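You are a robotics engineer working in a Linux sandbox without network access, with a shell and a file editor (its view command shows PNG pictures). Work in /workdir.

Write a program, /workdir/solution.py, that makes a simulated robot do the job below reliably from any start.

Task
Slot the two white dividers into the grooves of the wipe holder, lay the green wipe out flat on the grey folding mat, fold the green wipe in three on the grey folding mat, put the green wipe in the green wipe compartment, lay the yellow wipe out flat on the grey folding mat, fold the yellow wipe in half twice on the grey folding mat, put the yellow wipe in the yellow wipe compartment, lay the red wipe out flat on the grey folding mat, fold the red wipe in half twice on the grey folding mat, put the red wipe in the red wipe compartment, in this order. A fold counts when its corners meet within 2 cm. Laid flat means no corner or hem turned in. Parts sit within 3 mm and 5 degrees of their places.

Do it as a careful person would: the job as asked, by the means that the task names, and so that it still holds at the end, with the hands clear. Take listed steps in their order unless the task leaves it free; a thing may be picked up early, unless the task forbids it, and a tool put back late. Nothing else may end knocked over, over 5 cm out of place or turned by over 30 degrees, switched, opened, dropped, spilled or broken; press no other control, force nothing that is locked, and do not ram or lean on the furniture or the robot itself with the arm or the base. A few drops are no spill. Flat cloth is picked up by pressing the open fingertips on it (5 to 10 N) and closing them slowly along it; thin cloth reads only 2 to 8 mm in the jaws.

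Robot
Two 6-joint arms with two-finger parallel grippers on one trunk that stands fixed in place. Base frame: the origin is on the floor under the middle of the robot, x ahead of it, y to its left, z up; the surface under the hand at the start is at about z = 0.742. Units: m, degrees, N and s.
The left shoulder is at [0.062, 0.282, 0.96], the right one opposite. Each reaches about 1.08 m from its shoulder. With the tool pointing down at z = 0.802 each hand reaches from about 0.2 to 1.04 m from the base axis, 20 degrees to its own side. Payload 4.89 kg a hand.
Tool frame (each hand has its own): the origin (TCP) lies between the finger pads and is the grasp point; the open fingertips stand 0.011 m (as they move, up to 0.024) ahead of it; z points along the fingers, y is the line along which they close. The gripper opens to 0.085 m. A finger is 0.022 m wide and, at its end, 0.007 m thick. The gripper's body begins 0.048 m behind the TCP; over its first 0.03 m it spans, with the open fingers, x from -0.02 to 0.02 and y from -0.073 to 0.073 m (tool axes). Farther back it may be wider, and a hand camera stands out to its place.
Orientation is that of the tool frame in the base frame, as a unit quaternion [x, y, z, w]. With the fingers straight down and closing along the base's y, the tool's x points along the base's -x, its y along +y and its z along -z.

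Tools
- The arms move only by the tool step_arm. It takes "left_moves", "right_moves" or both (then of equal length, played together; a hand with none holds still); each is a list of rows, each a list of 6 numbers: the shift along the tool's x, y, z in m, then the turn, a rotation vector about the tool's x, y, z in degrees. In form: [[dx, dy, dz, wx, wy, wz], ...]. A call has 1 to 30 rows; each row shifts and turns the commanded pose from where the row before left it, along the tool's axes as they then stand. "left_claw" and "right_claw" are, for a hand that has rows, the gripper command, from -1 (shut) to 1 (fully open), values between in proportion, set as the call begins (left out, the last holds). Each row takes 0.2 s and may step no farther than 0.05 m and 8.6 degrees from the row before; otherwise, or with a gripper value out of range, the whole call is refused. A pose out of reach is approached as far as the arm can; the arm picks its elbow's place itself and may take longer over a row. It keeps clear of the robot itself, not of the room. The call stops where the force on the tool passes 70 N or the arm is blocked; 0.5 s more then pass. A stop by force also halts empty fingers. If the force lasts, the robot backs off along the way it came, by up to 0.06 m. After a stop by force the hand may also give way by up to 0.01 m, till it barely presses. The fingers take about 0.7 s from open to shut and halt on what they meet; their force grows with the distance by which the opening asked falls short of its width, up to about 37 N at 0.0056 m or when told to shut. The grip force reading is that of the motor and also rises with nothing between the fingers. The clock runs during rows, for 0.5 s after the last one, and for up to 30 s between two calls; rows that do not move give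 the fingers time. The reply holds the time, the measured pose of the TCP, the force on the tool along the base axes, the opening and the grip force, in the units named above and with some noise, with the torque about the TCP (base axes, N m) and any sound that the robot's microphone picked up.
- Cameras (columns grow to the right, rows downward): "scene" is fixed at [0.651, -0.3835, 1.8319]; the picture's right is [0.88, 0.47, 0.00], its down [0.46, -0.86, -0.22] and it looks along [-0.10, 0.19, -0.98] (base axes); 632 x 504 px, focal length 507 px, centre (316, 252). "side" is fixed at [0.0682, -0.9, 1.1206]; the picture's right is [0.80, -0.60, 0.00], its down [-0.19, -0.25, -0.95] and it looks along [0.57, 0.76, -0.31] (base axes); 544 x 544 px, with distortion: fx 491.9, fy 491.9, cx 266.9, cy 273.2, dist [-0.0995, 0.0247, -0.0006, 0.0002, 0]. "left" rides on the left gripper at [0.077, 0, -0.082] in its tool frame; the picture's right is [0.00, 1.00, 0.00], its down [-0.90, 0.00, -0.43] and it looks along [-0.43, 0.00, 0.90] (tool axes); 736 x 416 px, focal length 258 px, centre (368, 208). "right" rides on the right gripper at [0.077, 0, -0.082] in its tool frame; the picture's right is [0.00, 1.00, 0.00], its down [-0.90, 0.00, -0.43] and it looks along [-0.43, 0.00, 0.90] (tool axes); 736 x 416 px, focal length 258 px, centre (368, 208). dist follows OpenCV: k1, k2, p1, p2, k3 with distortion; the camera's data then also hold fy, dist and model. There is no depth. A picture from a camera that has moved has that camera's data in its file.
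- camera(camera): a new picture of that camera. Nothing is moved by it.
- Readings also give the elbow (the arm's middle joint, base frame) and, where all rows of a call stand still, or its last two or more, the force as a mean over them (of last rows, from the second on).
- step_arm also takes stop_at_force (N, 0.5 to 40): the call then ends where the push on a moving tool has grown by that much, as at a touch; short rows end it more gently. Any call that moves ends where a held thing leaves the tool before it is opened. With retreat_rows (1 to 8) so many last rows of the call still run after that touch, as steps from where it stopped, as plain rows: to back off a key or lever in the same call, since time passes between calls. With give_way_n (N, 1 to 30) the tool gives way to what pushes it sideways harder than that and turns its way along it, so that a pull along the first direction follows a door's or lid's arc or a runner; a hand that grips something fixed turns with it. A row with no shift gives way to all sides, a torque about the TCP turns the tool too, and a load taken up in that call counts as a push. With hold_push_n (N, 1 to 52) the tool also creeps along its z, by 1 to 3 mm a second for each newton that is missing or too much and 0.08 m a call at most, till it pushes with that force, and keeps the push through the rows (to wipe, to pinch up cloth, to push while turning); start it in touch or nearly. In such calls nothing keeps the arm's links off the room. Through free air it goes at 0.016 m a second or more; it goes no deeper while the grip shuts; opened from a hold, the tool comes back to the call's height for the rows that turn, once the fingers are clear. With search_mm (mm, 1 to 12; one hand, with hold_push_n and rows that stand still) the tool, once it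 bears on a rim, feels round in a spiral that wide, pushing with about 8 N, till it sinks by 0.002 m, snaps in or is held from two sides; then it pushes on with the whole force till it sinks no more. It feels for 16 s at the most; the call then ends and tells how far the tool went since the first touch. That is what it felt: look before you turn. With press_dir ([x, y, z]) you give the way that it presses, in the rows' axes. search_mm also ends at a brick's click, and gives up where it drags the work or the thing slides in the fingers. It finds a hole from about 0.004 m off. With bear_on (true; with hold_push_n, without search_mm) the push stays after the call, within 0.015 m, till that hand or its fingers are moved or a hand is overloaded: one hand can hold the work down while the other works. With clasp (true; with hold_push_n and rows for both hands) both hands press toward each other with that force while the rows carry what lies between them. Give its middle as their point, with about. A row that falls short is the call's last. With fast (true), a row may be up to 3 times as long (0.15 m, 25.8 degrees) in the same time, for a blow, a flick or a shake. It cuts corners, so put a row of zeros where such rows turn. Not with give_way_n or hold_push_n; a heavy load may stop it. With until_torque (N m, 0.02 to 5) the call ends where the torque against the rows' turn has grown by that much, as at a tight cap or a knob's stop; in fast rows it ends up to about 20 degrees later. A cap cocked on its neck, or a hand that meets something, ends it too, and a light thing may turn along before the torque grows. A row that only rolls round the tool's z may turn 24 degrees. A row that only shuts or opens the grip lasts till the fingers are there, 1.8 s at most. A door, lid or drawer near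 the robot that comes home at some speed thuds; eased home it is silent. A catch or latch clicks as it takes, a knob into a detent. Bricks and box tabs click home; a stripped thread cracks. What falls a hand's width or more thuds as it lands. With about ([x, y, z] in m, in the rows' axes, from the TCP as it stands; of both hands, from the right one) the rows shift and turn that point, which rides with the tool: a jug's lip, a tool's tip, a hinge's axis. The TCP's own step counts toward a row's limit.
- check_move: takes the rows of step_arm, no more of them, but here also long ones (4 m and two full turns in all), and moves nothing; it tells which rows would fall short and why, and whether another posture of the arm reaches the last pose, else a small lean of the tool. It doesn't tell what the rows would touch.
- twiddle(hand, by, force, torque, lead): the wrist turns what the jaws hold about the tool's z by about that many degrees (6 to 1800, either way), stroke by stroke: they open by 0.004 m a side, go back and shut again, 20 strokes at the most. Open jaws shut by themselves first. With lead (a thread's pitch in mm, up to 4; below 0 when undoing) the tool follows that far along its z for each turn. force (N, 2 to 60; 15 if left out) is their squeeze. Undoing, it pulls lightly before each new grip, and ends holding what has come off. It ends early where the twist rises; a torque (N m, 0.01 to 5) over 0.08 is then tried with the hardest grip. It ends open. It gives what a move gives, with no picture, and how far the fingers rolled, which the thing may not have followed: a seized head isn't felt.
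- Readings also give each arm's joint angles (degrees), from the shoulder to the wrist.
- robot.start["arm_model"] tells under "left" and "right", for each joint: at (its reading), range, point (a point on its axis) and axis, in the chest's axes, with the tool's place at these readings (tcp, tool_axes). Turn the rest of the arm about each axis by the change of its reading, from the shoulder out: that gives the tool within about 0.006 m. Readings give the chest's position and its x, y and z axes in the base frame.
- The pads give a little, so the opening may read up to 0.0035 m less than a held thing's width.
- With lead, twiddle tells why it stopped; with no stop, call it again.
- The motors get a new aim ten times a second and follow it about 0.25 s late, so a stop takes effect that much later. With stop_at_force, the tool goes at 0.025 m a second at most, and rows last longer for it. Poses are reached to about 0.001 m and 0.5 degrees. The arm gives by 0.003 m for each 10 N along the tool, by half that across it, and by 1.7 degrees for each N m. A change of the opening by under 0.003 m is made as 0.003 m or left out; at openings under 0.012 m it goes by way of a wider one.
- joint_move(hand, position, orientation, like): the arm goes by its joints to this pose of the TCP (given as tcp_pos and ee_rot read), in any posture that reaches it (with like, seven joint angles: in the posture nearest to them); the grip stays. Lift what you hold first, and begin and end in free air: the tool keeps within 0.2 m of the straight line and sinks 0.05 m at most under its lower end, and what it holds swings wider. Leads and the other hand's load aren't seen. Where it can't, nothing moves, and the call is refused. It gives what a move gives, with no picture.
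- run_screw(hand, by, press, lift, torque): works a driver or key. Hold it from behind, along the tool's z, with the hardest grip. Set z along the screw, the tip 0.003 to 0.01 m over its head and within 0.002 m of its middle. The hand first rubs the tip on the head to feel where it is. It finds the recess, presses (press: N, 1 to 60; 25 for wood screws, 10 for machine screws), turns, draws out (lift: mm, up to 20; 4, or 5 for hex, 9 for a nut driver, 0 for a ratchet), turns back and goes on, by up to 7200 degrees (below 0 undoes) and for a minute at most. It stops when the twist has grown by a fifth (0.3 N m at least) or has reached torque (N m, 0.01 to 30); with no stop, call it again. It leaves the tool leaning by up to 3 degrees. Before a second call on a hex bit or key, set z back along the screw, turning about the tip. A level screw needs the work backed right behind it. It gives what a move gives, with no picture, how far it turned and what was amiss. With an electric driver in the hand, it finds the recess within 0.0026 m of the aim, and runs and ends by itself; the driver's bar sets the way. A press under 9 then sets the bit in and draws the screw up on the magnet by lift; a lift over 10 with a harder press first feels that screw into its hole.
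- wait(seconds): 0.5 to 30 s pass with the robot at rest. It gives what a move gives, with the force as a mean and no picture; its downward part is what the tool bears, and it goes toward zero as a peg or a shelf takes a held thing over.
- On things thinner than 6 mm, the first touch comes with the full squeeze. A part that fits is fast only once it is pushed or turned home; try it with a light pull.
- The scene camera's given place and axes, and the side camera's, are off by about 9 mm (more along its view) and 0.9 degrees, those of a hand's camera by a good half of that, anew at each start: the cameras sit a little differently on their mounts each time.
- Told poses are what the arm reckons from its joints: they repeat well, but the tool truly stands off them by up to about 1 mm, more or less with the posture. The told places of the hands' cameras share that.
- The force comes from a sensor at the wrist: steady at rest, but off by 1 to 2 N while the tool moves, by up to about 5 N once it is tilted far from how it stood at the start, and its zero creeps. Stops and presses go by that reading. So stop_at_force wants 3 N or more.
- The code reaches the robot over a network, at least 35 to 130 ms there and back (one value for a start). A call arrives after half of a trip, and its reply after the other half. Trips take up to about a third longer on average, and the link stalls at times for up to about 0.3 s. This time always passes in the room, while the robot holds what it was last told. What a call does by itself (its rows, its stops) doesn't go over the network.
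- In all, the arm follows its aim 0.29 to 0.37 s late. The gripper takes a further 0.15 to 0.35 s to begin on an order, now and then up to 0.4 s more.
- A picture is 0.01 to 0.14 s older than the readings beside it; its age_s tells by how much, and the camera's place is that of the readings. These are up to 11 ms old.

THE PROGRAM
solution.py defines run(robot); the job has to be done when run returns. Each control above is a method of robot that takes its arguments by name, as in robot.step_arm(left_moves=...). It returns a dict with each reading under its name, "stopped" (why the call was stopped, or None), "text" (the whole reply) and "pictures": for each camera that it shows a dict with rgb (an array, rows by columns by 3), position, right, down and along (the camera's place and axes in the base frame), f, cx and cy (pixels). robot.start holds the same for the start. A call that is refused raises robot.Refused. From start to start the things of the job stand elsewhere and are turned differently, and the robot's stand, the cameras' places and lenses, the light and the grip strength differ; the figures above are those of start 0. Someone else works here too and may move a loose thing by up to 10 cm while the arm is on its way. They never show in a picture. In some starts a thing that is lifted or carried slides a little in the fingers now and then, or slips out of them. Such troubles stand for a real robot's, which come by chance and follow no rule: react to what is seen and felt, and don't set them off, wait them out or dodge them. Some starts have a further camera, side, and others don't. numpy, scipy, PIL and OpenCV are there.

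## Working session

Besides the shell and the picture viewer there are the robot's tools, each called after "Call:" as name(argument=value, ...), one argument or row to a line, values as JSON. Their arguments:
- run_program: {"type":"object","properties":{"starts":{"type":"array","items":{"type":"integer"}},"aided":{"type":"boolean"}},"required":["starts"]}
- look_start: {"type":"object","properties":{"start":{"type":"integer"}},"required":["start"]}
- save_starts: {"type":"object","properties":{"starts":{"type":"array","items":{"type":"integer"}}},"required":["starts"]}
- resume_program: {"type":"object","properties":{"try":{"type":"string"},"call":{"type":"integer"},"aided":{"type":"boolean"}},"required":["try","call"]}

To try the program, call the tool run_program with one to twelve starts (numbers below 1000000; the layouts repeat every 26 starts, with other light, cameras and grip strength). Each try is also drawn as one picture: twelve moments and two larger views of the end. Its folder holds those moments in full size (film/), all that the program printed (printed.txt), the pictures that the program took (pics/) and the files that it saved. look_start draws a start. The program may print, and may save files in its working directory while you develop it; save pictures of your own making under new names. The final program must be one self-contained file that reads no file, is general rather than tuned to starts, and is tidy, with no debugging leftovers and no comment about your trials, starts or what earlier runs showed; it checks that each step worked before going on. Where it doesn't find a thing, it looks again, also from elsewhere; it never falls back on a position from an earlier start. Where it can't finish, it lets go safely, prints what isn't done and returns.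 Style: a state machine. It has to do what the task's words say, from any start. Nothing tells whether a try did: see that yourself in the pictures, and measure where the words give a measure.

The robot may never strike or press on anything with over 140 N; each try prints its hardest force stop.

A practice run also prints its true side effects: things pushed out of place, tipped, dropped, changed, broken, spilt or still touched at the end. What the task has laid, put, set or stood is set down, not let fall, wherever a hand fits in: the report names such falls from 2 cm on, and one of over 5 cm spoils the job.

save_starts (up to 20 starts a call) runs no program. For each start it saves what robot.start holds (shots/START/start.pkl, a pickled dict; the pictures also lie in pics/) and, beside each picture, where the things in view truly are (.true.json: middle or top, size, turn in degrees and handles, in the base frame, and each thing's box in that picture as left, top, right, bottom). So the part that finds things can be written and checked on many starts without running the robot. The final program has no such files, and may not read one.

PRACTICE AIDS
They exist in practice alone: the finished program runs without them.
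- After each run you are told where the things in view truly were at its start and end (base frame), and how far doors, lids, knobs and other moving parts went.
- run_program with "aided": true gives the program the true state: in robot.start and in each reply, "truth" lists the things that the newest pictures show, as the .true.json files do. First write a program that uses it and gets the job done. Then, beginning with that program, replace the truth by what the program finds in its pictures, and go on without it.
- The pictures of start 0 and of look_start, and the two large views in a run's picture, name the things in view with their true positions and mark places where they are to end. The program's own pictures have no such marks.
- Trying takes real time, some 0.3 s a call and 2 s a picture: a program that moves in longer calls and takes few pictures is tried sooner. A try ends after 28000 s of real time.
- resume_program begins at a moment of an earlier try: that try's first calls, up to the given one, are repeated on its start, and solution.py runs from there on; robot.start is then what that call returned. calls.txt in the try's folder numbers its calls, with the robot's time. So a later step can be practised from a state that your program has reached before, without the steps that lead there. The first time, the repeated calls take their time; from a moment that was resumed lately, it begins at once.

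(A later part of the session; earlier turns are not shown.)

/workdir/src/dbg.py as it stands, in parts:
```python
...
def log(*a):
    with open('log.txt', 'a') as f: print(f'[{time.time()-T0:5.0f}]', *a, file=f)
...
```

```bash
cd /workdir && cat src/e_cell.py src/g_shape.py src/i_flat.py
```

```text
# ---------------------------------------------------------------- the work cell

TRAVEL_Z = 0.90             # a TCP at this height clears everything on the table


class Cell:
    """The arms and the cameras, with what is known of the holder and the mat."""

    def __init__(self, robot):
        self.robot = robot
        self.arms = Arms(robot)
        self.errors = {name: np.zeros(7) for name in ("scene", *HANDS)}
        self.gains = {name: np.ones(3) for name in self.errors}
        self.holder = self.mat = None
        self.keeper = None      # a hand that keeps hold of a wipe while the other one works

    def look(self, camera):
        reply = self.robot.camera(camera=camera)
        picture = dict(reply["pictures"][camera])
        picture["rgb"] = np.asarray(picture["rgb"], np.float32) * self.gains[camera].astype(np.float32)
        if camera in HANDS:
            picture["opening"] = self.arms.opening(camera)
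        view = View(camera, picture, self.errors[camera])
        dbg_look(self, view, reply)  #DBG
        return view

    def travel(self, goals, opening=FULL_OPENING):
        """Takes empty hands to their goals, by way of a height that is clear."""
        arms = self.arms
        low = {h: arms.aim[h].raised(max(0.0, TRAVEL_Z - 0.04 - arms.aim[h].pos[2])) for h in goals}
        if any(dist(low[h].pos, arms.aim[h].pos) > 0.02 for h in goals):
            arms.move({h: arms.within_reach(h, low[h]) for h in goals}, step=0.1, fast=True)
        paths = {}
        for h, goal in goals.items():
            over = [p.at_height(max(p.pos[2], TRAVEL_Z)) for p in (arms.aim[h], goal)]
            paths[h] = [arms.within_reach(h, p) for p in over] + [goal]
        for _ in range(2):
            arms.move(paths, step=0.13, opening=opening, fast=True)
            if all(dist(arms.measured(h).pos, goals[h].pos) < 0.008 for h in goals):
                return
            paths = goals
        raise StepFailed("a hand did not get to its place")

    def parked(self, hand):
        """A pose beside the mat, out of the other hand's way."""
        middle = self.mat.origin if self.mat else (0.55, 0.0)
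        return Pose(np.array([0.48, middle[1] + SIDE[hand] * 0.42, 1.05]))

    def make_room(self, goals):
        """The goals, with a hand that has nothing to do sent out of the way."""
        return {h: self.parked(h) for h in HANDS if h != self.keeper} | goals

    def viewpoint(self, hand, target, height, yaw=0.0, z=MAT_Z):
        """The pose whose camera, `height` above the target, has it in the middle of its clear field."""
        shift = 0.077 - 0.19 * height
        pose = Pose(at(np.asarray(target)[:2] + shift * toward(yaw), z + height - 0.082), yaw)
        return self.arms.within_reach(hand, pose)

    def look_at(self, hand, target, height, yaw=0.0):
        """A picture from above the target, with the other hand out of the way."""
        self.travel(self.make_room({hand: self.viewpoint(hand, target, height, yaw)}))
        return self.look(hand)

    def survey(self):
        """Finds the holder and the mat, and calibrates the cameras on their edges."""
        self.travel({h: self.parked(h) for h in HANDS})
        views = self._first_sight()
        holder, mat = self.holder, self.mat
        rounds = [(mat.origin, 0.45, 0.0, holder.place((-0.03, 0.0)), 0.36, 0.0),
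                  (mat.place((0.0, -0.08)), 0.30, -80.0, holder.place((-0.01, -0.08)), 0.24, -90.0),
                  (mat.place((-0.04, 0.06)), 0.26, 60.0, holder.place((-0.01, -0.02)), 0.22, 90.0)]
        for left_target, left_height, left_yaw, right_target, right_height, right_yaw in rounds:
            self.travel({"left": self.viewpoint("left", left_target, left_height, left_yaw),
                         "right": self.viewpoint("right", right_target, right_height, right_yaw)})
            views += [self.look(h) for h in HANDS]
        holder = find_holder(views[-5]) or holder
        mat = find_mat(views[-6]) or mat
        sightings = []
        for view in views:
            guesses = (self.holder, self.mat) if view.name == "scene" else (holder, mat)
            for marks, guess in zip((HOLDER_MARKS, MAT_MARKS), guesses):
                _, pixels, found = marks.trace(view, guess)
                if found.sum() >= 12:
                    sightings.append((view, marks, pixels, found))
        holder, mat, errors, misfit = adjust(sightings, holder, mat)
        log('survey', holder, mat, {k: (v * 1000).round(1).tolist() for k, v in errors.items()}, misfit, [(v.name[0], int(f.sum())) for v, _, _, f in sightings])  #DBG
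        if misfit > 0.001 or not set(HANDS) <= set(errors):
            raise StepFailed("the pictures of the holder and the mat do not agree")
        self.holder, self.mat = holder, mat
        self.errors.update(errors)
        for name in self.gains:
            self._balance([v.with_error(self.errors[name]) for v in views if v.name == name])

    def _first_sight(self):
        """A rough idea of the holder and the mat: from the scene camera, else from the hands'."""
        views = [self.look("scene")]
        self.holder, self.mat = find_holder(views[0]), find_mat(views[0])
        if self.holder and self.mat:
            return views
        for hand, y in (("right", -0.35), ("right", -0.1), ("left", 0.1), ("left", 0.35)):
            view = self.look_at(hand, (0.6, y), 0.5)
            self.holder, self.mat = self.holder or find_holder(view), self.mat or find_mat(view)
            if self.holder and self.mat:
                return []
        raise StepFailed("the holder or the mat was not found")

    def _balance(self, views):
        """Takes out a camera's colour cast, with the grey mat as the reference."""
        tops = [TopView(view, self.mat.origin, 0.15, cell=0.005) for view in views]
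        grey = np.concatenate([top.rgb[top.seen] for top in tops] or [np.zeros((0, 3))])
        if len(grey) > 200:
            grey = np.median(grey, axis=0)
            self.gains[views[0].name] *= grey.mean() / grey * MAT_TINT


# ---------------------------------------------------------------- the outline of a wipe

WIPE_SIDE = 0.277
FRINGE = 0.003              # an outline runs this far outside the hem
SATURATION = {"green": 0.2, "yellow": 0.36, "red": 0.3}     # the least that each wipe shows


@dataclass
class Corner:
    """A point of an outline where two straight stretches meet."""
    point: np.ndarray
    edges: tuple            # unit vectors along the two stretches, away from the point
    lengths: tuple          # how far each of them stays straight
    angle: float
    blunt: float            # how far the outline stays behind the point


def line_through(points):
    middle = points.mean(axis=0)
    along = np.linalg.svd(points - middle, full_matrices=False)[2][0]
    return middle, along * np.sign(along @ (points[-1] - points[0]))


def meeting(first, second):
    (p, u), (q, v) = first, second
    return p + u * cross(q - p, v) / cross(u, v)


class Shape:
    """The outline of a wipe on the table, anticlockwise, with a point every millimetre."""

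    def __init__(self, outline):
        outline = ndimage.gaussian_filter1d(np.asarray(outline, float), 1.5, axis=0, mode="wrap")
        if cv2.contourArea(outline.astype(np.float32), oriented=True) < 0:
            outline = outline[::-1]
        loop = np.vstack([outline, outline[:1]])
        run = np.r_[0.0, np.cumsum(np.linalg.norm(np.diff(loop, axis=0), axis=1))]
        steps = np.arange(0.0, run[-1], 0.001)
        self.points = np.c_[np.interp(steps, run, loop[:, 0]), np.interp(steps, run, loop[:, 1])]
        self._millimetres = (1000 * self.points).astype(np.float32)
        moments = cv2.moments(self._millimetres)
        self.area = moments["m00"] * 1e-6
        self.middle = np.array([moments["m10"], moments["m01"]]) / moments["m00"] / 1000

    def depth(self, point):
        """How far the point is inside the outline; below zero it is outside."""
        return cv2.pointPolygonTest(self._millimetres, tuple(1000.0 * np.asarray(point[:2])), True) / 1000

    def stretch(self, index, first, last):
        """The points from `first` to `last` millimetres on from a point; negative counts backward."""
        way = 1 if last >= first else -1
        return self.points[(index + np.arange(first, last + way, way)) % len(self.points)]

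    def inward(self, index, span=12):
        ends = self.stretch(index, -span, span)
        return perp(unit(ends[-1] - ends[0]))

    def corners(self):
        before = self.points - np.roll(self.points, 20, axis=0)
        after = np.roll(self.points, -20, axis=0) - self.points
        bend = np.degrees(np.arctan2(cross(before.T, after.T), (before * after).sum(axis=1)))
        peaks = np.flatnonzero((bend > 35) & (bend == ndimage.maximum_filter1d(bend, 41, mode="wrap")))
        corners = []
        for index in peaks:
            lines = [line_through(self.stretch(index, 10 * way, 50 * way)) for way in (1, -1)]
            angle = np.degrees(np.arccos(np.clip(lines[0][1] @ lines[1][1], -1, 1)))
            if 25 < angle < 140:
                point = meeting(*lines)
                reaches = [self._straight(index, way, point) for way in (1, -1)]
                corners.append(Corner(point, tuple(line[1] for line in lines), tuple(reaches), angle, -self.depth(point)))
        return corners

    def frame_corners(self):
        """The corners, anticlockwise, of the quadrilateral that the middle parts of four sides make."""
        corners = cv2.boxPoints(cv2.minAreaRect(self._millimetres)) / 1000.0
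        if cross(corners[1] - corners[0], corners[2] - corners[1]) < 0:
            corners = corners[::-1]
        for band in (0.03, 0.012):
            lines = []
            for a, b in zip(corners, np.roll(corners, -1, axis=0)):
                along, aside = (self.points - a) @ unit(b - a) / dist(a, b), cross(unit(b - a), (self.points - a).T)
                chosen = np.flatnonzero((np.abs(along - 0.5) < 0.36) & (np.abs(aside) < band))
                lines.append(line_through(self.points[chosen]) if len(chosen) > 20 else (a, unit(b - a)))
            corners = np.array([meeting(lines[k - 1], lines[k]) for k in range(4)])
        return corners

    def _straight(self, index, way, start):
        length = 0.0
        for last in range(30, 300, 5):
            points = self.stretch(index, 8 * way, last * way)
            sway = cross(unit(points[-1] - start), (points - start).T)
            if np.abs(sway).max() > 0.004 + 0.02 * last / 1000:
                break
            length = dist(points[-1], start)
        return length


def wipe_mask(top, colour):
    smooth = cv2.GaussianBlur(top.rgb, (0, 0), 0.001 / top.cell)
    return colour_mask(smooth, colour, SATURATION[colour]) & top.seen


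def wipe_shape(view, colour, holder, near, half=0.36, z=MAT_Z):
    """The outline of a wipe, and whether all of it is in view; or (None, False)."""
    top = TopView(view, near, half, z, cell=CELL if half < 0.4 else 2 * CELL)
    speck = 0.0021 / top.cell
    mask = opened(closed(opened(wipe_mask(top, colour), speck), 2 * speck), speck)
    label = top.covered_by(Frame(holder.place(LABELS[colour]), holder.turn), np.add(LABEL_HALF, 0.012))
    for outline in outlines(mask)[:3]:
        if (filled(outline, mask.shape) & ~label).sum() * top.cell ** 2 > 0.003:
            border = grown(~np.pad(top.seen, 1), 3)[1:-1, 1:-1]
            cut = border[outline[:, 1].astype(int), outline[:, 0].astype(int)].mean()
            return Shape(top.to_table(outline)), cut < 0.01
    return None, False


def has_moved(view, colour, shape):
    """Whether a close picture shows bare ground where the wipe was."""
    top = TopView(view, shape.middle, 0.25, cell=0.003)
    inside = ~grown(~filled(top.to_pixels(shape.points), top.seen.shape), 5) & ~grown(~top.seen, 6)
    inside &= np.linalg.norm(top.grid[..., :2] - view.position[:2], axis=-1) < 0.16
    bare = inside & ~wipe_mask(top, colour)
    log('moved?', int(inside.sum()), int(bare.sum()))  #DBG
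    return bare.sum() > max(60, 0.15 * inside.sum())


def hem_between_fingers(view, colour, point, ahead):
    """How far ahead of the point the cloth begins, in a picture from a hand that stands on it."""
    steps = np.arange(-0.006, 0.012, 0.0005)
    grid = point + steps[:, None, None] * ahead + np.linspace(-0.010, 0.010, 11)[:, None] * perp(ahead)
    cloth = colour_mask(view.sample(view.rgb, lifted(grid, MAT_Z + 0.001)), colour, SATURATION[colour]).mean(axis=1) > 0.5
    return float(steps[np.argmax(cloth)]) if cloth.any() else 0.0

# ---------------------------------------------------------------- laying a wipe out flat

KEEP_OUT_MIDDLE, KEEP_OUT_HALF = (0.035, 0.0), (0.215, 0.176)       # the holder with the dividers' rack


class Sheet:
    """A wipe's outline, compared with the quadrilateral that its sides make."""

    def __init__(self, shape):
        self.shape, self.corners = shape, shape.frame_corners()
        following = np.roll(self.corners, -1, axis=0)
        self.sides = np.linalg.norm(following - self.corners, axis=1)
        self.middle = self.corners.mean(axis=0)
        self.missing = np.array([-shape.depth(c) for c in self.corners])
        self.dents = np.array([max(-shape.depth(a + t * (b - a)) for t in np.linspace(0.15, 0.85, 15))
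                               for a, b in zip(self.corners, following)])
        diagonals = np.linalg.norm(self.corners[:2] - self.corners[2:], axis=1)
        self.skew = abs(diagonals[0] - diagonals[1])

    def is_open(self):
        return self.sides.min() > 0.85 * WIPE_SIDE and np.ptp(self.sides) < 0.025 and self.dents.max() < 0.015

    def is_flat(self):
        return (self.is_open() and np.ptp(self.sides) < 0.014 and self.skew < 0.02
                and self.dents.max() < 0.007 and self.missing.max() < 0.010)

    def is_square_to(self, frame):
        return abs(wrap(heading(self.corners[1] - self.corners[0]) - frame.turn, 90)) < 12

    def size_in(self, frame):
        """The lengths of the right and the left side, and those of the near and the far side."""
        near_right, far_right, far_left, near_left = self.in_frame(frame)
        return np.array([(dist(near_right, far_right), dist(near_left, far_left)),
                         (dist(near_right, near_left), dist(far_right, far_left))])

    def in_frame(self, frame):
        """The corners in the order near right, far right, far left, near left."""
        first = np.argmin(frame.local(self.corners).sum(axis=1))
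        return np.roll(self.corners, -first, axis=0)


def squareness(corner):
    """From 0 to 1: how much a corner of the outline looks like one of the wipe's own."""
    angle = np.exp(-0.5 * ((corner.angle - 90) / 9) ** 2)
    sharp = np.exp(-0.5 * (max(0.0, corner.blunt - 0.004) / 0.005) ** 2)
    return float(angle * sharp * np.interp(min(corner.lengths), (0.0, 0.05), (0.3, 1.0)))


@dataclass(frozen=True)
class Hold:
    """A place on the outline where a hand may pinch; `along` is the way of the edge there."""
    point: np.ndarray
    inward: np.ndarray
    along: np.ndarray


def edge_hold(shape, index):
    return Hold(shape.points[index], shape.inward(index), perp(shape.inward(index)))


def corner_hold(corner, side, distance=None):
    along = corner.edges[side]
    return Hold(corner.point + (P['hold'] if distance is None else distance) * along, perp(along) * (1, -1)[side], along)


def pair_grips(left, right, mat):
    """Grips for the two hands, and their worth: best abreast, and so that spreading turns the wipe over."""
    across = left.point - right.point
    line, lean = wrap(heading(across) - mat.turn - 90), spreading_lean(np.linalg.norm(across))
    turned_over = sum(np.sign(cross(hold.inward, across)) for hold in (left, right))
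    grips = {}
    for h, hold in (("left", left), ("right", right)):
        facing = mat.turn + line - 90 * SIDE[h]
        grips[h] = Grip(hold.point, hold.inward, facing + wrap(heading(hold.along) - facing, 180), lean=lean)
    return np.interp(abs(line), (55, 95, 112, 115), (1.0, 0.6, 0.5, 0.0)) * (0.8 + 0.1 * turned_over), grips


def spreading_choices(shape):
    """Pairs of holds by which the wipe may be spread, each with a score."""
    corners = [c for c in shape.corners() if squareness(c) > 0.15]
    for k, a in enumerate(corners):
        for b in corners[:k]:
            way, apart = unit(b.point - a.point), dist(a.point, b.point)
            if apart < WIPE_SIDE + 0.025:
                sides = [int(np.argmax([edge @ w for edge in c.edges])) for c, w in ((a, way), (b, -way))]
                facing = min(a.edges[sides[0]] @ way, -b.edges[sides[1]] @ way)
                score = squareness(a) * squareness(b) * np.interp(facing, (-0.3, 0.9), (0.4, 1.0))
                yield score * (1.0 if sides[0] != sides[1] else 0.7), corner_hold(a, sides[0]), corner_hold(b, sides[1])
        for side, length in enumerate(a.lengths):
            length = min(length, WIPE_SIDE)
            yield (0.45 * squareness(a) * length / WIPE_SIDE, corner_hold(a, side),
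                   corner_hold(a, side, length - 0.025))
        for index in range(0, len(shape.points), 15):
            hold = edge_hold(shape, index)
            way, apart = unit(hold.point - a.point), dist(hold.point, a.point)
            side = int(np.argmax([edge @ way for edge in a.edges]))
            if apart < WIPE_SIDE and abs(hold.along @ way) > 0.5 and shape.depth(hold.point + BITE * hold.inward) > 0.008:
                yield 0.1 * squareness(a) * apart / WIPE_SIDE, corner_hold(a, side), hold


def hanging_choices(shape):
    """Holds by which one hand may take up the wipe: score, hold and the layers to reckon with."""
    for corner in shape.corners():
        if corner.angle > 60 and corner.blunt < 0.012:
            for side, length in enumerate(corner.lengths):
                yield (0.4 + squareness(corner)) * np.interp(length, (0.0, 0.1), (0.7, 1.0)), corner_hold(corner, side, 0.03), 2
    for index in range(0, len(shape.points), 20):
        hold = edge_hold(shape, index)
        outlying = dist(hold.point, shape.middle) / WIPE_SIDE
        if shape.depth(hold.point + BITE * hold.inward) > 0.008:
            yield 0.4 * outlying, hold, 2
        for depth in (0.04, 0.07):
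            middle = hold.point + depth * hold.inward
            if shape.depth(middle) > 0.025:
                for way in (hold.inward, hold.along):
                    yield 0.1 * outlying / (1 + 20 * depth), Hold(middle - BITE / 2 * way, way, perp(way)), 0


class Flattener:
    """Lays a crumpled wipe out on the mat, by hanging it from one hand or spreading it between two."""

    def __init__(self, cell, cloth, colour):
        self.cell, self.cloth, self.colour = cell, cloth, colour
        self.chance = np.random.default_rng(0)
        self.missed = []        # where pinches failed since the wipe was last lifted
        self.areas = []         # of the outlines from which it was spread

    def is_stuck(self, shape):
        """Spreading does not open a wipe whose layers come up together."""
        return len(self.areas) >= 3 and max(*self.areas[-2:], shape.area) < 1.1 * self.areas[-3]

    def placed(self, hand, grip):
        """The grip, set on the ground under it; None where the hand does not fit or reach."""
        holder, middle = self.cell.holder, grip.edge + 0.4 * BITE * grip.inward
        across = Frame(middle, heading(grip.inward))
        hand_corners = holder.local(across.place(rectangle((0.0, 0.0), (0.052, 0.024))))
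        if self.cell.mat.local(across.place(rectangle((0.0, 0.0), (0.027, 0.011))))[:, 0].min() < -MAT_HALF[0] - 0.018:
            return None
        if (np.abs(hand_corners - KEEP_OUT_MIDDLE) - KEEP_OUT_HALF).max(axis=1).min() > 0.0:
            return self.cloth.fitted(hand, grip)
        for colour, half in COMPARTMENT_HALF.items():
            if np.all(np.abs(hand_corners - LABELS[colour]) < half):
                return self.cloth.fitted(hand, replace(grip, ground=FLOOR_Z))
        return None

    def best(self, choices):
        """The best choice of grips that the hands can make; chance keeps it from going round in circles."""
        def worth(choice):
            score, grips = choice
            misses = sum(dist(grip.edge, place) < 0.025 for grip in grips.values() for place in self.missed)
            return score * self.chance.uniform(0.85, 1.15) * 0.4 ** misses

        for score, grips in sorted(choices, key=worth, reverse=True):
            grips = {h: self.placed(h, grip) for h, grip in grips.items()}
            if all(grips.values()) and not self.cell.arms.would_meet({h: g.pose(g.opening) for h, g in grips.items()}):
                log('CHOICE', round(score, 2), [(h[0], self.cell.mat.local(g.edge).round(3), round(g.yaw), g.layers) for h, g in grips.items()])  #DBG
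                return grips
        return None

    def take(self, grips, shape):
        self.missed += [grip.edge for grip in grips.values()]
        self.cloth.pinch(grips, self.colour, shape)
        self.missed = []

    def spreading_grips(self, shape):
        mat, choices = self.cell.mat, []
        for score, first, second in spreading_choices(shape):
            for worth, grips in (pair_grips(first, second, mat), pair_grips(second, first, mat)):
                if worth > 0 and dist(first.point, second.point) > 0.11:
                    choices.append((score * worth, grips))
        return self.best(choices)

    def spread(self, shape, grips):
        self.take(grips, shape)
        self.areas.append(shape.area)
        self.cloth.spread()

    def draw_out(self, shape):
        choices, top_layer_only = [], self.is_stuck(shape)
        for score, hold, layers in hanging_choices(shape):
            for hand in HANDS:
                azimuth = heading(hold.point - self.cell.arms.shoulder[hand][:2])
                grip = Grip(hold.point, hold.inward, azimuth + wrap(heading(hold.along) - azimuth, 180), layers)
                weight = 1.0 if SIDE[hand] * (self.cell.mat.local(hold.point)[1] + 0.1) > 0 else 0.3
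                choices.append((score * weight * (0.01 if top_layer_only and layers else 1.0), {hand: grip}))
        grips = self.best(choices)
        if grips is None:
            raise StepFailed("no hand can get at the wipe")
        self.take(grips, shape)
        self.areas = []
        self.cloth.draw_out(*grips)

    def stroke_corners(self, sheet):
        for corner, missing in zip(sheet.corners, sheet.missing):
            if missing > 0.007:
                way = unit(corner - sheet.middle)
                hand = "left" if self.cell.mat.local(corner)[1] > 0 else "right"
                self.cloth.stroke(hand, corner - (2 * missing + 0.035) * way, corner + 0.008 * way)
```

```bash
cd /workdir && cat dev/plan.py dev/one.py dev/full.py dev/f1.py dev/f2.py dev/b3.sh dev/res.sh dev/folds.py dev/pick.py; cat build.sh; ls runs 2>/dev/null | tail -5; ls
```

```text
PLAN = {k: (['red'], dict(stow=True, how='nose', sbite=b)) for k, b in zip((41, 48, 9, 35, 27, 23, 5, 24, 49, 40, 8, 19), (0.04, 0.05, 0.06) * 4)}

class OneJob(Job):
    def next_thing(self):
        self.slots = []
        P['colour'] = self.colours[0] if self.colours else None
        return Job.next_thing(self)
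def run(robot):
    k = start_number()
    P['redo'] = False; LIMITS[State.INSPECT_WIPE] = (7, State.INSPECT_WIPE); LIMITS[State.STOW] = (1, State.CHECK_FOLD); LIMITS[State.FOLD] = (3, State.CHECK_FOLD)
    job = OneJob(robot)
    job.colours, extra = PLAN[k]
    P.update(extra)
    job.run()
run = guarded(run)
_cf = Job.check_fold
def _check(self):
    s = _cf(self)
    return State.DONE if s is State.INSPECT_WIPE and self.folds else s
Job.check_fold = _check
_stow = Job.stow
def _st(self):
    return _stow(self) if P.get('stow') else State.DONE
Job.stow = _st
P['redo'] = False; LIMITS[State.INSPECT_WIPE] = (18, State.INSPECT_WIPE)
_next = Job.next_thing
def _nt(self):
    P['colour'] = self.colours[0] if self.colours else None
    return _next(self)
Job.next_thing = _nt
run = guarded(run)
def run(robot):
    cell = restore(robot, '096_start22'); job = Job.__new__(Job)
    job.cell, job.cloth, job.dividers = cell, Cloth(cell), Dividers(cell)
    job.slots, job.colours, job.visits, job.previous, job.folds = [], ['red'], Counter(), None, 0
    P.update(colour='red', snaps=True, redo=False); LIMITS[State.INSPECT_WIPE] = (1, State.INSPECT_WIPE)
    job.run(job.next_thing())
run = guarded(run)
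def run(robot):
    cell = restore(robot, '110_start22'); job = Job.__new__(Job)
    job.cell, job.cloth, job.dividers = cell, Cloth(cell), Dividers(cell)
    job.slots, job.colours, job.visits, job.previous, job.folds = [], ['red'], Counter(), None, 1
    P.update(colour='red', snaps=True, redo=False); LIMITS[State.INSPECT_WIPE] = (0, State.INSPECT_WIPE); LIMITS[State.STOW] = (1, State.CHECK_FOLD); LIMITS[State.FOLD] = (1, State.CHECK_FOLD)
    job.next_thing(); job.folder.side = 0.275; cell.keeper = job.folder.keeper
    job.run(State.CHECK_FOLD)
run = guarded(run)
echo "RUN, COLOUR, EXTRA = '$1', '$2', dict($3)" > dev/x3.py; ./build.sh src/[c-k]_*.py dev/restore.py dev/x3.py dev/f3.py
d=$(ls runs | tail -1); grep -E 'joints|TRUE|HANG|PINCH|TAIL|SIZE|lean|FAILED|BEYOND|Trace|short|OUT|OVER' runs/$d/log.txt | cut -c1-260; python3 - $d <<'EOF2'
import sys,glob,pickle,cv2,numpy as np
d=sys.argv[1]
f=sorted(glob.glob(f'runs/{d}/look*.pkl'))[-1]
cv2.imwrite(f'runs/{d}/snap99.jpg',np.ascontiguousarray(pickle.load(open(f,'rb'))['pic']['rgb'][53:283,208:528,::-1]))
EOF2
python3 dev/snaps.py $d 4; date
"""fold / stow lines: python3 dev/folds.py RUN colourletter starts..."""
import sys,re,os
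run,c=sys.argv[1:3]
pat=os.environ.get('PAT',r'turned |dragged|look[12] |STOWED|OUT|BEYOND|FAILED|HANG|PINCH|lean|pinched|STEP')
for k in sys.argv[3:]:
    print('==',k); col=None; st=None; last=None
    for l in open(f'runs/{run}_start{k}/log.txt'):
        l=re.sub(r'^\[ *\d+\] +','',l.rstrip())
        m=re.search(r"STATE (\w+) \['(.)",l)
        if m:
            st,col=m.groups()
            if col in c and st=='FOLD' and last and 'look0' in last: print(last); last=None
            continue
        if col is None or col not in c: continue
        l=re.sub(r'\.0\b|\.(?=[ \]])','',l); l=re.sub(r' +',' ',l).replace("'",'').replace(', ',',').replace('[ ','[').replace('TRUE ','')
        if l.startswith('look0'): last=l
        elif st in('STOW','FOLD','CHECK_FOLD','CHECK_STOWED') and re.match(pat,l):
            print(' '+l, end='\n' if not re.match('PINCH|lean|BEYOND|look[12]',l) else '')
"""top views of the looks that precede TRUE lines matching a pattern: python3 dev/pick.py RUN 'look2 g' half cols scale starts..."""
import sys,re,glob
sys.path.insert(0,'/workdir/dev')
from load import *
run,pat,half,cols,scale=sys.argv[1],sys.argv[2],float(sys.argv[3]),int(sys.argv[4]),float(sys.argv[5])
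ims=[]; nmax=int(os.environ.get('N',99))
for k in sys.argv[6:]:
    n=0
    for l in open(f'runs/{run}_start{k}/log.txt'):
        m=re.search(r' look (\d+) (\w+)',l)
        if m: f=f'runs/{run}_start{k}/look{int(m.group(1)):03d}_{m.group(2)}.pkl'
        m=re.search(r'TRUE ('+pat+')',l)
        if m and n<nmax:
            n+=1
            d=pickle.load(open(f,'rb')); p=d['pic']; p['rgb']=p['rgb'].astype(np.float32)*d['gains'].astype(np.float32); v=View(d['name'],p,d['error'])
            c={'g':'green','y':'yellow','r':'red'}[re.search(r'TRUE \S+ (.)',l).group(1)]; t=d['truth'][c+' wipe']
            top=TopView(v,np.array(t['centre'][:2]),half,cell=0.001/scale)
            im=np.clip(top.rgb*float(os.environ.get('G',1.3)),0,255).astype(np.uint8)[...,::-1].copy()
            if not os.environ.get('NOMARK'):
                for q in t['own_corners']:
                    u=top.to_pixels(v.on_plane(v.project(np.array(q)),MAT_Z)); cv2.circle(im,(int(u[0]),int(u[1])),2,(255,0,255),-1)
            im=np.ascontiguousarray(np.rot90(im.transpose(1,0,2),2))
            cv2.putText(im,f'{k} {m.group(1)} #{f[-13:-9].strip("k_")}',(3,12),0,0.4,(255,255,255),1); ims.append(im)
while len(ims)%cols: ims.append(np.zeros_like(ims[0]))
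cv2.imwrite('tmp/v.png',np.vstack([np.hstack(ims[i:i+cols]) for i in range(0,len(ims),cols)]))
#!/bin/bash
# usage: build.sh files...
cat src/a_head.py src/dbg.py src/b_motion.py "$@" > solution.py && python3 -m py_compile solution.py
118_start48
118_start49
118_start5
118_start8
118_start9
__pycache__
build.sh
dev
old
pics
runs
shots
solution.py
src
start0
tmp
```

```bash
cd /workdir && cp -r src old/src_v12 && cat > tmp/flatstat.py <<'EOF'
import re,glob,numpy as np
rows=[]
for f in sorted(glob.glob('runs/*/log.txt')):
    if int(f.split('/')[1][:3])<80: continue
    L=open(f).read().split('\n')
    for i,l in enumerate(L):
        if 'TRUE look0' in l and i+1<len(L) and 'SHEET' in L[i+1]:
            op=' True ' in l
            m=re.search(r'SHEET \[(.*?)\] miss \[(.*?)\] dent \[(.*?)\] (\d+) (\w+)',L[i+1])
            if not m: continue
            s,mi,d=[np.array(m.group(k).split(),float) for k in (1,2,3)]
            zs=[float(p.split(',')[2]) for p in re.findall(r'-?\d+,-?\d+,-?\d+',l)]
            rows.append((f.split('/')[1],op,s,mi,d,int(m.group(4)),m.group(5),zs))
print(len(rows))
for r in sorted(rows,key=lambda r:r[3].max()):
    n,op,s,mi,d,sk,on,zs=r
    if s.min()>235 and np.ptp(s)<25 and d.max()<15 and (mi.max()>=9 or not op or np.ptp(s)>=14 or d.max()>=7 or sk>=20 or on!='True'):
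        print(n,op,s.astype(int),mi.astype(int),d.astype(int),sk,on,[int(z) for z in zs])
print(sum(1 for r in rows if r[1]))
EOF
python3 tmp/flatstat.py | cut -c1-150
```

```text
552
094_start5 False [266 280 266 276] [ 1  1  1 -1] [1 0 2 0] 4 True [13, 10, 1, 1]
083_start10 False [280 279 281 275] [ 1  2  2 -1] [1 0 2 0] 8 True [1, 8, 9, 13]
094_start5 False [268 282 266 275] [ 2  2  1 -1] [1 0 2 1] 3 True [1, 6, 16, 12]
096_start22 False [277 281 278 278] [2 2 1 2] [1 1 2 2] 2 True [8, 1, 13, 3]
099_start22 False [277 281 278 278] [2 2 0 2] [1 0 1 1] 1 True [8, 1, 13, 3]
083_start23 False [281 276 277 277] [ 2  3 -1  2] [1 1 2 1] 0 True [7, 10, 2, 12]
092_start27 False [280 276 280 271] [ 3  2 -1 -1] [1 1 4 1] 1 True [11, 13, 1, 11]
092_start35 False [276 279 277 281] [1 2 2 3] [0 2 0 1] 2 True [8, 3, 3, 9]
093_start27 False [276 272 272 282] [3 1 1 3] [1 4 0 1] 1 True [2, 1, 13, 4]
094_start1 False [277 279 281 281] [ 1 -2  0  3] [0 1 1 1] 2 True [1, 12, 10, 13]
095_start41 False [281 276 278 275] [2 3 0 3] [1 1 2 1] 5 True [1, 1, 1, 11]
096_start1 False [281 274 270 280] [ 2  1 -2  3] [1 2 1 1] 8 True [1, 1, 11, 14]
096_start27 False [279 278 278 274] [ 3  1 -1  0] [1 1 2 1] 1 True [6, 13, 6, 5]
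098_start1 False [277 281 279 280] [3 1 0 2] [1 2 1 0] 4 True [7, 3, 2, 9]
098_start22 False [272 277 286 279] [3 3 3 3] [1 1 1 1] 9 True [1, 1, 4, 7]
098_start27 False [281 281 279 272] [ 3  2  2 -1] [1 1 2 0] 7 True [11, 14, 1, 2]
098_start49 False [264 273 268 280] [ 3  2 -2  3] [1 3 1 1] 7 False [3, 1, 14, 11]
110_start22 False [277 281 278 278] [2 3 0 2] [0 1 2 2] 2 True [8, 1, 13, 3]
118_start40 False [276 277 272 279] [3 1 0 1] [1 4 1 0] 1 True [10, 3, 1, 12]
118_start49 False [278 275 280 278] [3 2 1 3] [1 2 1 1] 7 True [1, 1, 9, 11]
087_start1 False [274 277 275 280] [ 3 -2 -2  4] [0 3 1 2] 6 True [10, 14, 5, 11]
092_start19 False [277 274 275 283] [ 4  0 -3  3] [0 5 0 2] 0 True [12, 14, 1, 1]
092_start22 False [270 271 281 280] [ 4 -2  2  4] [1 3 1 1] 9 True [7, 12, 2, 8]
092_start41 False [282 281 278 276] [ 4  3  4 -2] [1 1 1 1] 6 True [11, 6, 5, 10]
092_start48 False [278 278 280 279] [4 1 3 3] [0 2 1 0] 3 True [14, 14, 1, 3]
092_start9 False [280 268 275 282] [ 4  4 -1  0] [1 1 1 1] 10 True [6, 1, 1, 9]
093_start1 False [282 281 280 277] [4 4 1 1] [1 1 2 2] 1 True [6, 14, 6, 10]
093_start15 False [278 278 276 276] [ 4 -1  0  2] [0 2 1 1] 7 True [6, 12, 9, 1]
093_start5 False [278 280 275 281] [4 1 1 3] [0 1 1 0] 2 True [8, 14, 1, 3]
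094_start1 False [279 272 272 283] [4 0 3 4] [1 2 7 1] 3 True [11, 3, 1, 2]
094_start27 False [274 276 279 280] [ 2 -1  2  4] [1 2 1 0] 4 True [3, 5, 4, 14]
094_start5 False [265 283 261 274] [ 2  4  2 -3] [1 1 3 1] 8 True [13, 1, 1, 5]
095_start24 False [278 278 274 278] [ 3  4 -1  1] [1 1 1 1] 3 True [10, 9, 1, 1]
095_start27 False [273 277 280 279] [3 1 0 4] [2 1 1 4] 7 True [1, 13, 11, 13]
096_start24 False [280 278 276 280] [3 4 0 3] [1 1 2 1] 6 True [11, 1, 1, 5]
096_start48 False [278 281 277 273] [ 4  1  3 -1] [1 1 2 1] 20 True [6, 13, 1, 3]
098_start24 False [280 281 280 278] [4 3 1 0] [1 0 1 1] 1 True [8, 14, 1, 10]
098_start35 False [272 281 275 278] [2 3 4 2] [1 1 0 1] 1 True [6, 2, 1, 8]
098_start49 False [274 276 277 281] [ 3 -1 -2  4] [0 3 1 2] 9 True [9, 14, 1, 11]
118_start23 False [281 270 275 281] [3 0 4 4] [1 2 6 1] 9 True [7, 4, 1, 15]
083_start1 False [276 274 281 277] [ 5  2 -2  5] [1 2 1 2] 7 True [1, 1, 11, 6]
083_start14 False [276 278 279 280] [ 5  2 -2  3] [1 3 0 1] 4 True [13, 1, 1, 10]
083_start9 False [277 277 278 271] [5 3 1 5] [1 1 2 3] 10 True [10, 1, 6, 19]
087_start1 False [283 279 263 281] [ 3  5 -3  2] [1 2 1 0] 11 True [1, 1, 4, 1]
087_start15 False [275 279 278 280] [5 5 2 3] [1 2 1 2] 5 True [7, 2, 7, 17]
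087_start24 False [279 277 280 274] [ 5  5  5 -1] [3 1 2 1] 6 True [13, 1, 1, 12]
087_start9 False [277 281 279 281] [3 0 5 2] [1 1 0 1] 6 True [4, 1, 1, 15]
088_start14 False [280 280 277 282] [5 3 0 3] [1 2 1 1] 4 True [13, 3, 1, 14]
088_start41 False [281 277 278 276] [ 5 -1 -3  5] [1 2 1 2] 5 True [1, 12, 11, 1]
092_start24 False [279 276 277 276] [ 3  4 -2  5] [1 1 1 1] 5 True [11, 1, 1, 3]
093_start24 False [280 277 277 277] [5 0 0 2] [1 1 0 1] 0 True [11, 1, 1, 7]
093_start41 False [275 276 279 282] [5 2 1 2] [1 1 0 1] 9 True [1, 14, 2, 9]
094_start15 False [278 281 274 277] [ 5  0 -2  2] [0 2 1 1] 6 True [1, 12, 11, 1]
094_start22 False [277 278 280 280] [ 5 -1  5  2] [1 1 1 2] 3 True [9, 13, 12, 4]
094_start27 False [280 267 270 281] [5 2 2 3] [1 0 2 1] 3 False [1, 2, 10, 1]
094_start49 False [279 274 269 272] [5 2 2 3] [2 1 3 1] 10 True [1, 2, 1, 12]
095_start1 False [278 282 280 272] [1 3 0 5] [2 1 1 1] 5 True [5, 1, 6, 4]
096_start41 False [277 281 274 276] [ 4  1 -1  5] [1 2 1 1] 13 True [5, 13, 13, 1]
096_start49 False [277 281 277 281] [5 5 3 1] [2 1 3 1] 5 True [2, 4, 11, 13]
098_start23 False [282 273 275 280] [3 1 5 3] [1 1 6 0] 8 True [10, 3, 1, 17]
098_start48 False [279 278 276 283] [ 5  3 -1  1] [1 1 2 2] 9 True [1, 9, 11, 2]
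098_start5 False [282 279 278 282] [5 4 1 4] [1 2 4 1] 3 True [11, 1, 1, 14]
118_start27 False [278 276 267 280] [ 3  5  1 -2] [1 1 2 1] 7 True [1, 3, 1, 11]
118_start8 False [273 272 277 271] [ 5  2 -1  5] [1 1 2 1] 13 True [1, 7, 20, 10]
083_start22 False [281 276 279 278] [ 6  5 -1  0] [0 1 2 0] 4 True [7, 13, 5, 8]
088_start14 False [280 263 280 284] [5 6 6 3] [1 1 2 1] 17 True [1, 9, 9, 1]
088_start22 False [281 274 270 273] [4 6 3 0] [0 2 6 1] 2 True [24, 16, 3, 14]
088_start27 False [277 279 277 279] [3 1 6 5] [0 2 1 1] 1 True [10, 1, 8, 3]
088_start35 False [280 274 279 282] [6 1 0 4] [1 2 1 1] 4 True [1, 12, 1, 4]
088_start48 False [280 273 273 280] [ 6  3 -4 -2] [2 1 3 1] 3 True [4, 14, 4, 3]
092_start23 False [276 277 280 278] [ 5 -1 -1  6] [1 2 1 1] 8 True [12, 1, 1, 12]
092_start5 False [281 272 279 281] [6 4 0 0] [1 1 1 1] 10 True [11, 13, 12, 6]
093_start22 False [277 278 280 278] [ 2  0 -2  6] [1 1 1 1] 11 True [6, 14, 1, 5]
093_start35 False [280 267 281 284] [3 5 6 1] [1 3 2 1] 8 True [11, 1, 1, 9]
093_start35 False [278 282 279 277] [5 1 6 2] [0 1 1 1] 0 True [1, 13, 9, 1]
094_start24 False [272 270 276 282] [4 3 6 3] [1 3 4 1] 7 True [4, 7, 1, 15]
094_start5 False [271 281 266 277] [ 6  1 -1  2] [0 1 2 3] 7 True [1, 13, 15, 12]
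095_start22 False [279 277 277 278] [6 2 0 1] [1 1 1 1] 6 True [12, 1, 12, 3]
096_start15 False [280 278 276 278] [6 1 0 6] [1 2 2 1] 5 True [1, 12, 12, 1]
096_start5 False [274 276 280 282] [ 6  6 -1  4] [1 2 0 2] 8 True [9, 9, 5, 12]
098_start9 False [282 282 276 277] [6 3 4 1] [1 1 1 2] 2 True [1, 13, 11, 1]
083_start15 False [276 275 278 277] [ 7 -2 -1  5] [1 4 1 2] 4 True [10, 11, 10, 1]
083_start24 False [273 262 282 282] [7 0 1 3] [4 2 1 2] 22 True [3, 1, 11, 5]
083_start5 False [276 272 276 274] [ 4  7 -2  2] [2 2 1 1] 7 True [19, 14, 1, 6]
087_start14 False [275 270 276 276] [7 1 0 1] [4 1 5 1] 9 True [9, 7, 12, 13]
092_start10 False [277 286 282 272] [7 4 2 1] [1 1 1 1] 4 True [5, 7, 11, 1]
092_start27 False [279 270 266 281] [ 4  7 -1  2] [1 3 1 2] 1 True [3, 1, 16, 4]
093_start1 False [284 275 268 281] [4 7 0 3] [1 2 2 1] 6 True [1, 1, 3, 1]
094_start23 False [282 278 277 275] [7 3 3 3] [1 1 2 2] 6 True [2, 9, 4, 15]
094_start41 False [278 281 272 277] [7 2 5 7] [1 2 3 2] 5 False [14, 8, 14, 1]
094_start9 False [279 278 279 277] [6 2 0 7] [1 2 1 5] 10 True [1, 7, 12, 4]
095_start15 False [275 274 278 276] [ 4 -2  0  7] [1 3 1 3] 1 True [1, 12, 10, 1]
095_start35 False [276 277 277 277] [6 7 2 4] [1 1 1 1] 7 True [1, 17, 20, 1]
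095_start48 False [276 280 280 282] [2 2 1 7] [1 1 2 1] 8 True [13, 13, 10, 6]
095_start5 False [277 272 271 278] [6 7 3 5] [2 3 1 4] 5 True [1, 13, 21, 11]
096_start23 False [280 275 277 284] [7 3 1 2] [2 1 1 1] 9 True [1, 11, 12, 13]
096_start9 False [283 271 272 276] [7 4 6 0] [1 0 3 0] 7 True [2, 14, 1, 16]
098_start15 False [276 281 278 275] [ 7  4  1 -3] [2 1 1 1] 1 True [15, 12, 12, 1]
098_start24 False [285 280 262 278] [ 2  7 -3  6] [0 2 1 0] 11 True [1, 1, 11, 1]
118_start24 False [282 268 276 280] [4 4 7 4] [1 2 6 1] 8 True [1, 4, 1, 16]
118_start48 False [253 253 247 271] [ 5  2 -4  7] [1 1 5 3] 3 True [8, 2, 6, 10]
118_start49 False [282 268 274 281] [4 0 7 4] [1 2 2 1] 2 True [7, 6, 2, 13]
118_start5 False [279 278 280 276] [7 2 1 0] [2 1 4 3] 3 True [8, 13, 4, 9]
083_start24 False [280 275 278 275] [ 2  8 -2 -2] [1 1 4 1] 1 True [12, 20, 1, 12]
087_start22 False [282 279 275 276] [5 8 0 1] [1 0 1 0] 8 True [13, 10, 10, 4]
092_start15 False [274 275 280 276] [4 1 0 8] [1 3 1 2] 5 True [1, 6, 13, 1]
092_start24 False [282 271 260 281] [4 3 8 5] [1 3 4 1] 13 True [10, 5, 1, 1]
092_start35 False [278 277 278 277] [ 4  8 -1  2] [1 1 1 1] 11 False [1, 10, 14, 2]
092_start5 False [284 266 260 282] [ 8  4 -2 -3] [1 1 2 3] 8 True [1, 3, 1, 1]
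093_start15 False [266 274 279 281] [2 8 3 4] [1 3 1 0] 17 True [1, 1, 3, 10]
094_start35 False [278 274 281 279] [6 2 0 8] [1 2 1 3] 9 True [7, 1, 11, 12]
096_start27 False [280 275 266 267] [6 2 0 8] [0 1 2 7] 23 True [1, 2, 2, 16]
088_start9 False [283 278 279 278] [ 9  5  6 -1] [1 1 2 1] 0 True [5, 3, 10, 23]
092_start35 False [277 270 271 285] [ 7  9 -1  2] [2 1 1 1] 12 True [1, 11, 1, 5]
093_start23 False [280 277 277 280] [ 9  3 -1  6] [1 0 1 0] 2 True [1, 14, 1, 20]
093_start41 False [277 272 272 272] [5 9 2 5] [0 2 1 3] 15 False [12, 1, 15, 1]
093_start9 False [281 276 274 278] [ 6  1 -3  9] [1 3 1 2] 3 True [1, 12, 6, 7]
096_start35 False [277 282 281 277] [9 4 1 6] [1 0 2 3] 3 True [1, 13, 1, 1]
096_start49 False [283 266 260 279] [5 3 9 4] [1 3 2 2] 13 True [11, 4, 1, 8]
098_start41 False [277 277 269 278] [9 9 0 2] [3 1 2 1] 6 True [1, 13, 4, 1]
118_start41 False [277 279 270 276] [9 3 1 6] [1 3 1 2] 5 True [2, 13, 7, 1]
083_start16 False [276 279 277 277] [10  3  0 -2] [2 1 4 1] 4 True [2, 13, 7, 8]
094_start1 False [278 280 281 279] [ 1 -1  1 10] [0 2 1 0] 0 True [1, 12, 10, 22]
095_start9 False [283 280 280 279] [10  3  2 -1] [1 1 1 1] 4 True [7, 15, 10, 4]
118_start35 False [283 276 279 271] [10  3 -1 -1] [3 1 3 1] 4 True [6, 13, 14, 19]
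087_start23 False [271 258 276 278] [ 9 -1  2 11] [3 3 1 3] 26 True [1, 1, 1, 3]
088_start35 False [279 273 280 280] [11  1  0  5] [1 2 1 3] 2 True [1, 12, 1, 5]
093_start41 False [275 275 279 282] [11  2  1  2] [1 1 0 1] 9 True [1, 14, 1, 9]
092_start35 False [278 278 272 274] [ 6 12  2  2] [4 1 2 1] 4 True [1, 10, 16, 13]
093_start9 False [273 282 277 276] [ 2  1  0 12] [1 3 1 1] 4 True [12, 13, 3, 3]
118_start9 False [278 278 269 272] [ 8  1  2 12] [1 1 2 1] 5 False [7, 15, 5, 5]
118_start9 False [279 280 273 279] [ 7  1  0 12] [0 1 2 0] 2 False [11, 13, 5, 6]
093_start9 False [276 282 280 280] [ 2  1 -1 13] [1 2 1 1] 1 True [12, 13, 3, 1]
095_start35 False [276 276 282 276] [12 13  1  7] [2 2 2 5] 8 True [1, 18, 15, 3]
118_start19 False [274 267 278 282] [ 7  3  1 13] [7 2 1 1] 23 True [4, 16, 3, 1]
118_start19 False [279 269 280 285] [ 6  3  1 13] [7 1 1 1] 10 True [4, 17, 4, 1]
118_start9 False [282 280 278 277] [13  7 -1  0] [1 1 2 4] 3 True [7, 14, 5, 1]
118_start9 False [284 270 266 285] [ 7  2 -4 13] [1 2 2 1] 15 True [11, 13, 4, 4]
083_start24 False [279 275 278 275] [ 1 14 -1 -2] [1 1 4 1] 1 True [12, 22, 1, 12]
094_start41 False [268 281 277 281] [ 7  8  5 14] [0 2 4 1] 5 True [15, 9, 14, 5]
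095_start49 False [280 263 271 263] [ 5 14 -2 12] [3 0 5 1] 4 True [3, 16, 2, 4]
088_start9 False [277 273 278 285] [ 6  3  5 15] [0 4 2 3] 9 True [1, 10, 8, 1]
095_start49 False [281 281 276 277] [ 3 16  6  9] [1 1 2 1] 7 True [3, 15, 1, 2]
095_start9 False [266 278 279 276] [ 4  2 16  4] [0 1 1 1] 14 False [8, 1, 1, 0]
095_start9 False [266 276 284 281] [ 5  4 17  3] [1 2 4 1] 15 True [8, 1, 1, 3]
098_start24 False [276 273 263 277] [ 5  0 17  7] [1 2 1 3] 8 False [21, 14, 1, 11]
088_start9 False [273 273 281 281] [ 4  2  5 20] [0 1 2 1] 12 False [0, 11, 1, 0]
083_start1 False [286 272 263 281] [ 3  5 21  6] [0 2 3 2] 15 False [26, 14, 1, 9]
083_start16 False [276 283 278 274] [ 2  1  0 21] [1 2 3 3] 2 True [3, 13, 6, 1]
083_start16 False [276 283 277 274] [ 2  1  1 21] [1 1 3 3] 1 True [3, 13, 6, 1]
0
```

```bash
cd /workdir && grep -h -A1 'TRUE look0' runs/118_start9/log.txt runs/118_start19/log.txt runs/118_start48/log.txt runs/095_start9/log.txt runs/083_start16/log.txt | grep -v '^--' | cut -c9-130 | paste - - | sed 's/TRUE look0//; s/\. / /g; s/  */ /g' | cut -c1-190
```

```text
 r 0.35 140,403,0 63,366,12 246,339,1 278,441,5 	SHEET [196 177 162 132.] miss [ 9 -5 12 6.] dent [19 5 3 9.] 20 False
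 r 0.57 19,45,1 -185,53,0 8,-40,1 142,175,5 	SHEET [242 190 146 383.] miss [14 10 23 38.] dent [ 4 16 17 8.] 22 False
 r 0.96 -138,124,7 -110,-150,1 110,-113,1 118,144,3 	SHEET [283 253 273 290.] miss [ 6 4 2 23.] dent [1 0 3 5.] 19 True
 r 0.97 141,144,7 138,-131,14 -131,-130,5 -121,140,1 	SHEET [282 280 278 277.] miss [13 7 -1 -0.] dent [1 1 2 4.] 3 True
 r 0.94 93,184,7 90,-92,15 -178,-82,5 -155,183,5 	SHEET [278 278 269 272.] miss [ 8 1 2 12.] dent [1 1 2 1.] 5 False
 r 0.97 128,141,11 120,-125,13 -151,-119,4 -134,153,4 	SHEET [284 270 266 285.] miss [ 7 2 -4 13.] dent [1 2 2 1.] 15 True
 r 0.97 101,172,11 88,-102,13 -181,-86,5 -158,181,6 	SHEET [279 280 273 279.] miss [ 7 1 -0 12.] dent [0 1 2 0.] 2 False
 r 0.37 203,379,0 144,325,7 328,292,0 333,403,0 	SHEET [212 178 160 145.] miss [ 3 11 16 22.] dent [15 6 8 12.] 17 False
 r 0.47 -174,78,1 14,-1,2 120,136,3 47,6,3 max2d 34 3d 34	SHEET [229 86 231 413.] miss [36 13 7 47.] dent [27 3 13 5.] 5 False
 r 0.51 -130,-153,11 142,-135,1 127,61,1 123,-97,1 max2d 42 3d 42	SHEET [ 13 287 276 375.] miss [ 8 0 11 29.] dent [7 1 5 6.] 96 True
 r 0.49 -129,-155,11 117,-134,1 122,55,3 116,-95,1 max2d 39 3d 39	SHEET [ 15 265 275 370.] miss [ 8 0 8 30.] dent [7 1 3 6.] 115 True
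 r 0.61 -111,1,4 120,-89,1 140,171,9 -16,124,13 	SHEET [255 341 598 224.] miss [ 6 13 59 230.] dent [ 6 11 143 196.] 36 False
 r 0.95 143,140,4 125,-104,16 -140,-131,3 -129,130,1 	SHEET [274 267 278 282.] miss [ 7 3 1 13.] dent [7 2 1 1.] 23 True
 r 0.98 120,160,4 106,-89,17 -163,-109,4 -144,153,1 	SHEET [279 269 280 285.] miss [ 6 3 1 13.] dent [7 1 1 1.] 10 True
 r 0.35 206,371,0 156,310,7 340,405,0 311,494,1 	SHEET [133 224 151 170.] miss [16 7 20 1.] dent [ 6 15 10 4.] 17 False
 r 0.36 -80,-33,4 -76,61,1 161,138,1 32,-8,6 	SHEET [166 265 133 228.] miss [37 36 7 32.] dent [28 12 26 12.] 113 True
 r 0.79 143,119,5 -129,67,1 -76,-132,3 176,-64,12 	SHEET [246 248 231 274.] miss [7 4 0 7.] dent [1 1 8 3.] 12 False
 r 0.85 -141,126,5 130,127,12 125,-67,1 -133,-90,1 	SHEET [246 278 242 273.] miss [2 3 4 1.] dent [2 2 2 0.] 5 True
 r 0.87 137,129,5 -138,134,1 -142,-86,4 127,-86,15 	SHEET [276 248 277 254.] miss [ 4 -1 0 2.] dent [1 1 1 1.] 12 True
 r 0.89 -145,141,6 127,139,12 132,-85,1 -144,-75,2 	SHEET [249 276 256 275.] miss [ 4 1 1 -2.] dent [1 1 2 0.] 12 True
 r 0.85 134,134,8 -137,103,2 -96,-114,6 159,-75,10 	SHEET [253 253 247 271.] miss [ 5 2 -4 7.] dent [1 1 5 3.] 3 True
 r 0.35 140,403,0 63,366,12 246,339,1 278,441,5 	SHEET [196 176 162 132.] miss [ 9 -5 11 6.] dent [19 5 3 9.] 20 False
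 r 0.47 -67,97,1 -174,33,13 19,-57,1 146,180,1 	SHEET [218 210 89 363.] miss [-2 -2 11 31.] dent [ 4 8 18 5.] 51 False
 r 0.97 -110,172,8 -129,-103,1 119,-114,1 148,152,3 	SHEET [266 276 284 281.] miss [ 5 4 17 3.] dent [1 2 4 1.] 15 True
 r 0.98 -65,213,8 -91,-62,1 157,-80,1 193,187,0 	SHEET [266 278 279 276.] miss [ 4 2 16 4.] dent [0 1 1 1.] 14 False
 r 0.99 129,149,7 137,-126,15 -130,-141,10 -140,136,4 	SHEET [283 280 280 279.] miss [10 3 2 -1.] dent [1 1 1 1.] 4 True
 y 0.32 -92,327,0 -22,266,19 -45,453,0 -97,470,0 	SHEET [136 202 137 180.] miss [22 1 6 12.] dent [ 8 17 4 8.] 27 False
 y 0.5 -56,39,4 -57,-61,3 40,64,1 135,182,10 	SHEET [180 321 137 304.] miss [24 75 36 27.] dent [51 44 21 9.] 72 False
 y 0.61 16,-77,6 24,-163,1 -56,96,3 137,149,9 	SHEET [285 233 254 240.] miss [ 5 10 92 2.] dent [ 2 60 84 1.] 16 True
 y 0.97 -145,-128,2 127,-125,13 131,147,7 -138,144,8 	SHEET [276 279 277 277.] miss [10 3 0 -2.] dent [2 1 4 1.] 4 True
 y 0.97 -168,-100,3 100,-100,13 103,176,6 -156,163,1 	SHEET [276 283 278 274.] miss [ 2 1 -0 21.] dent [1 2 3 3.] 2 True
 y 0.97 -168,-100,3 100,-100,13 103,176,6 -156,163,1 	SHEET [276 283 277 274.] miss [ 2 1 1 21.] dent [1 1 3 3.] 1 True
```

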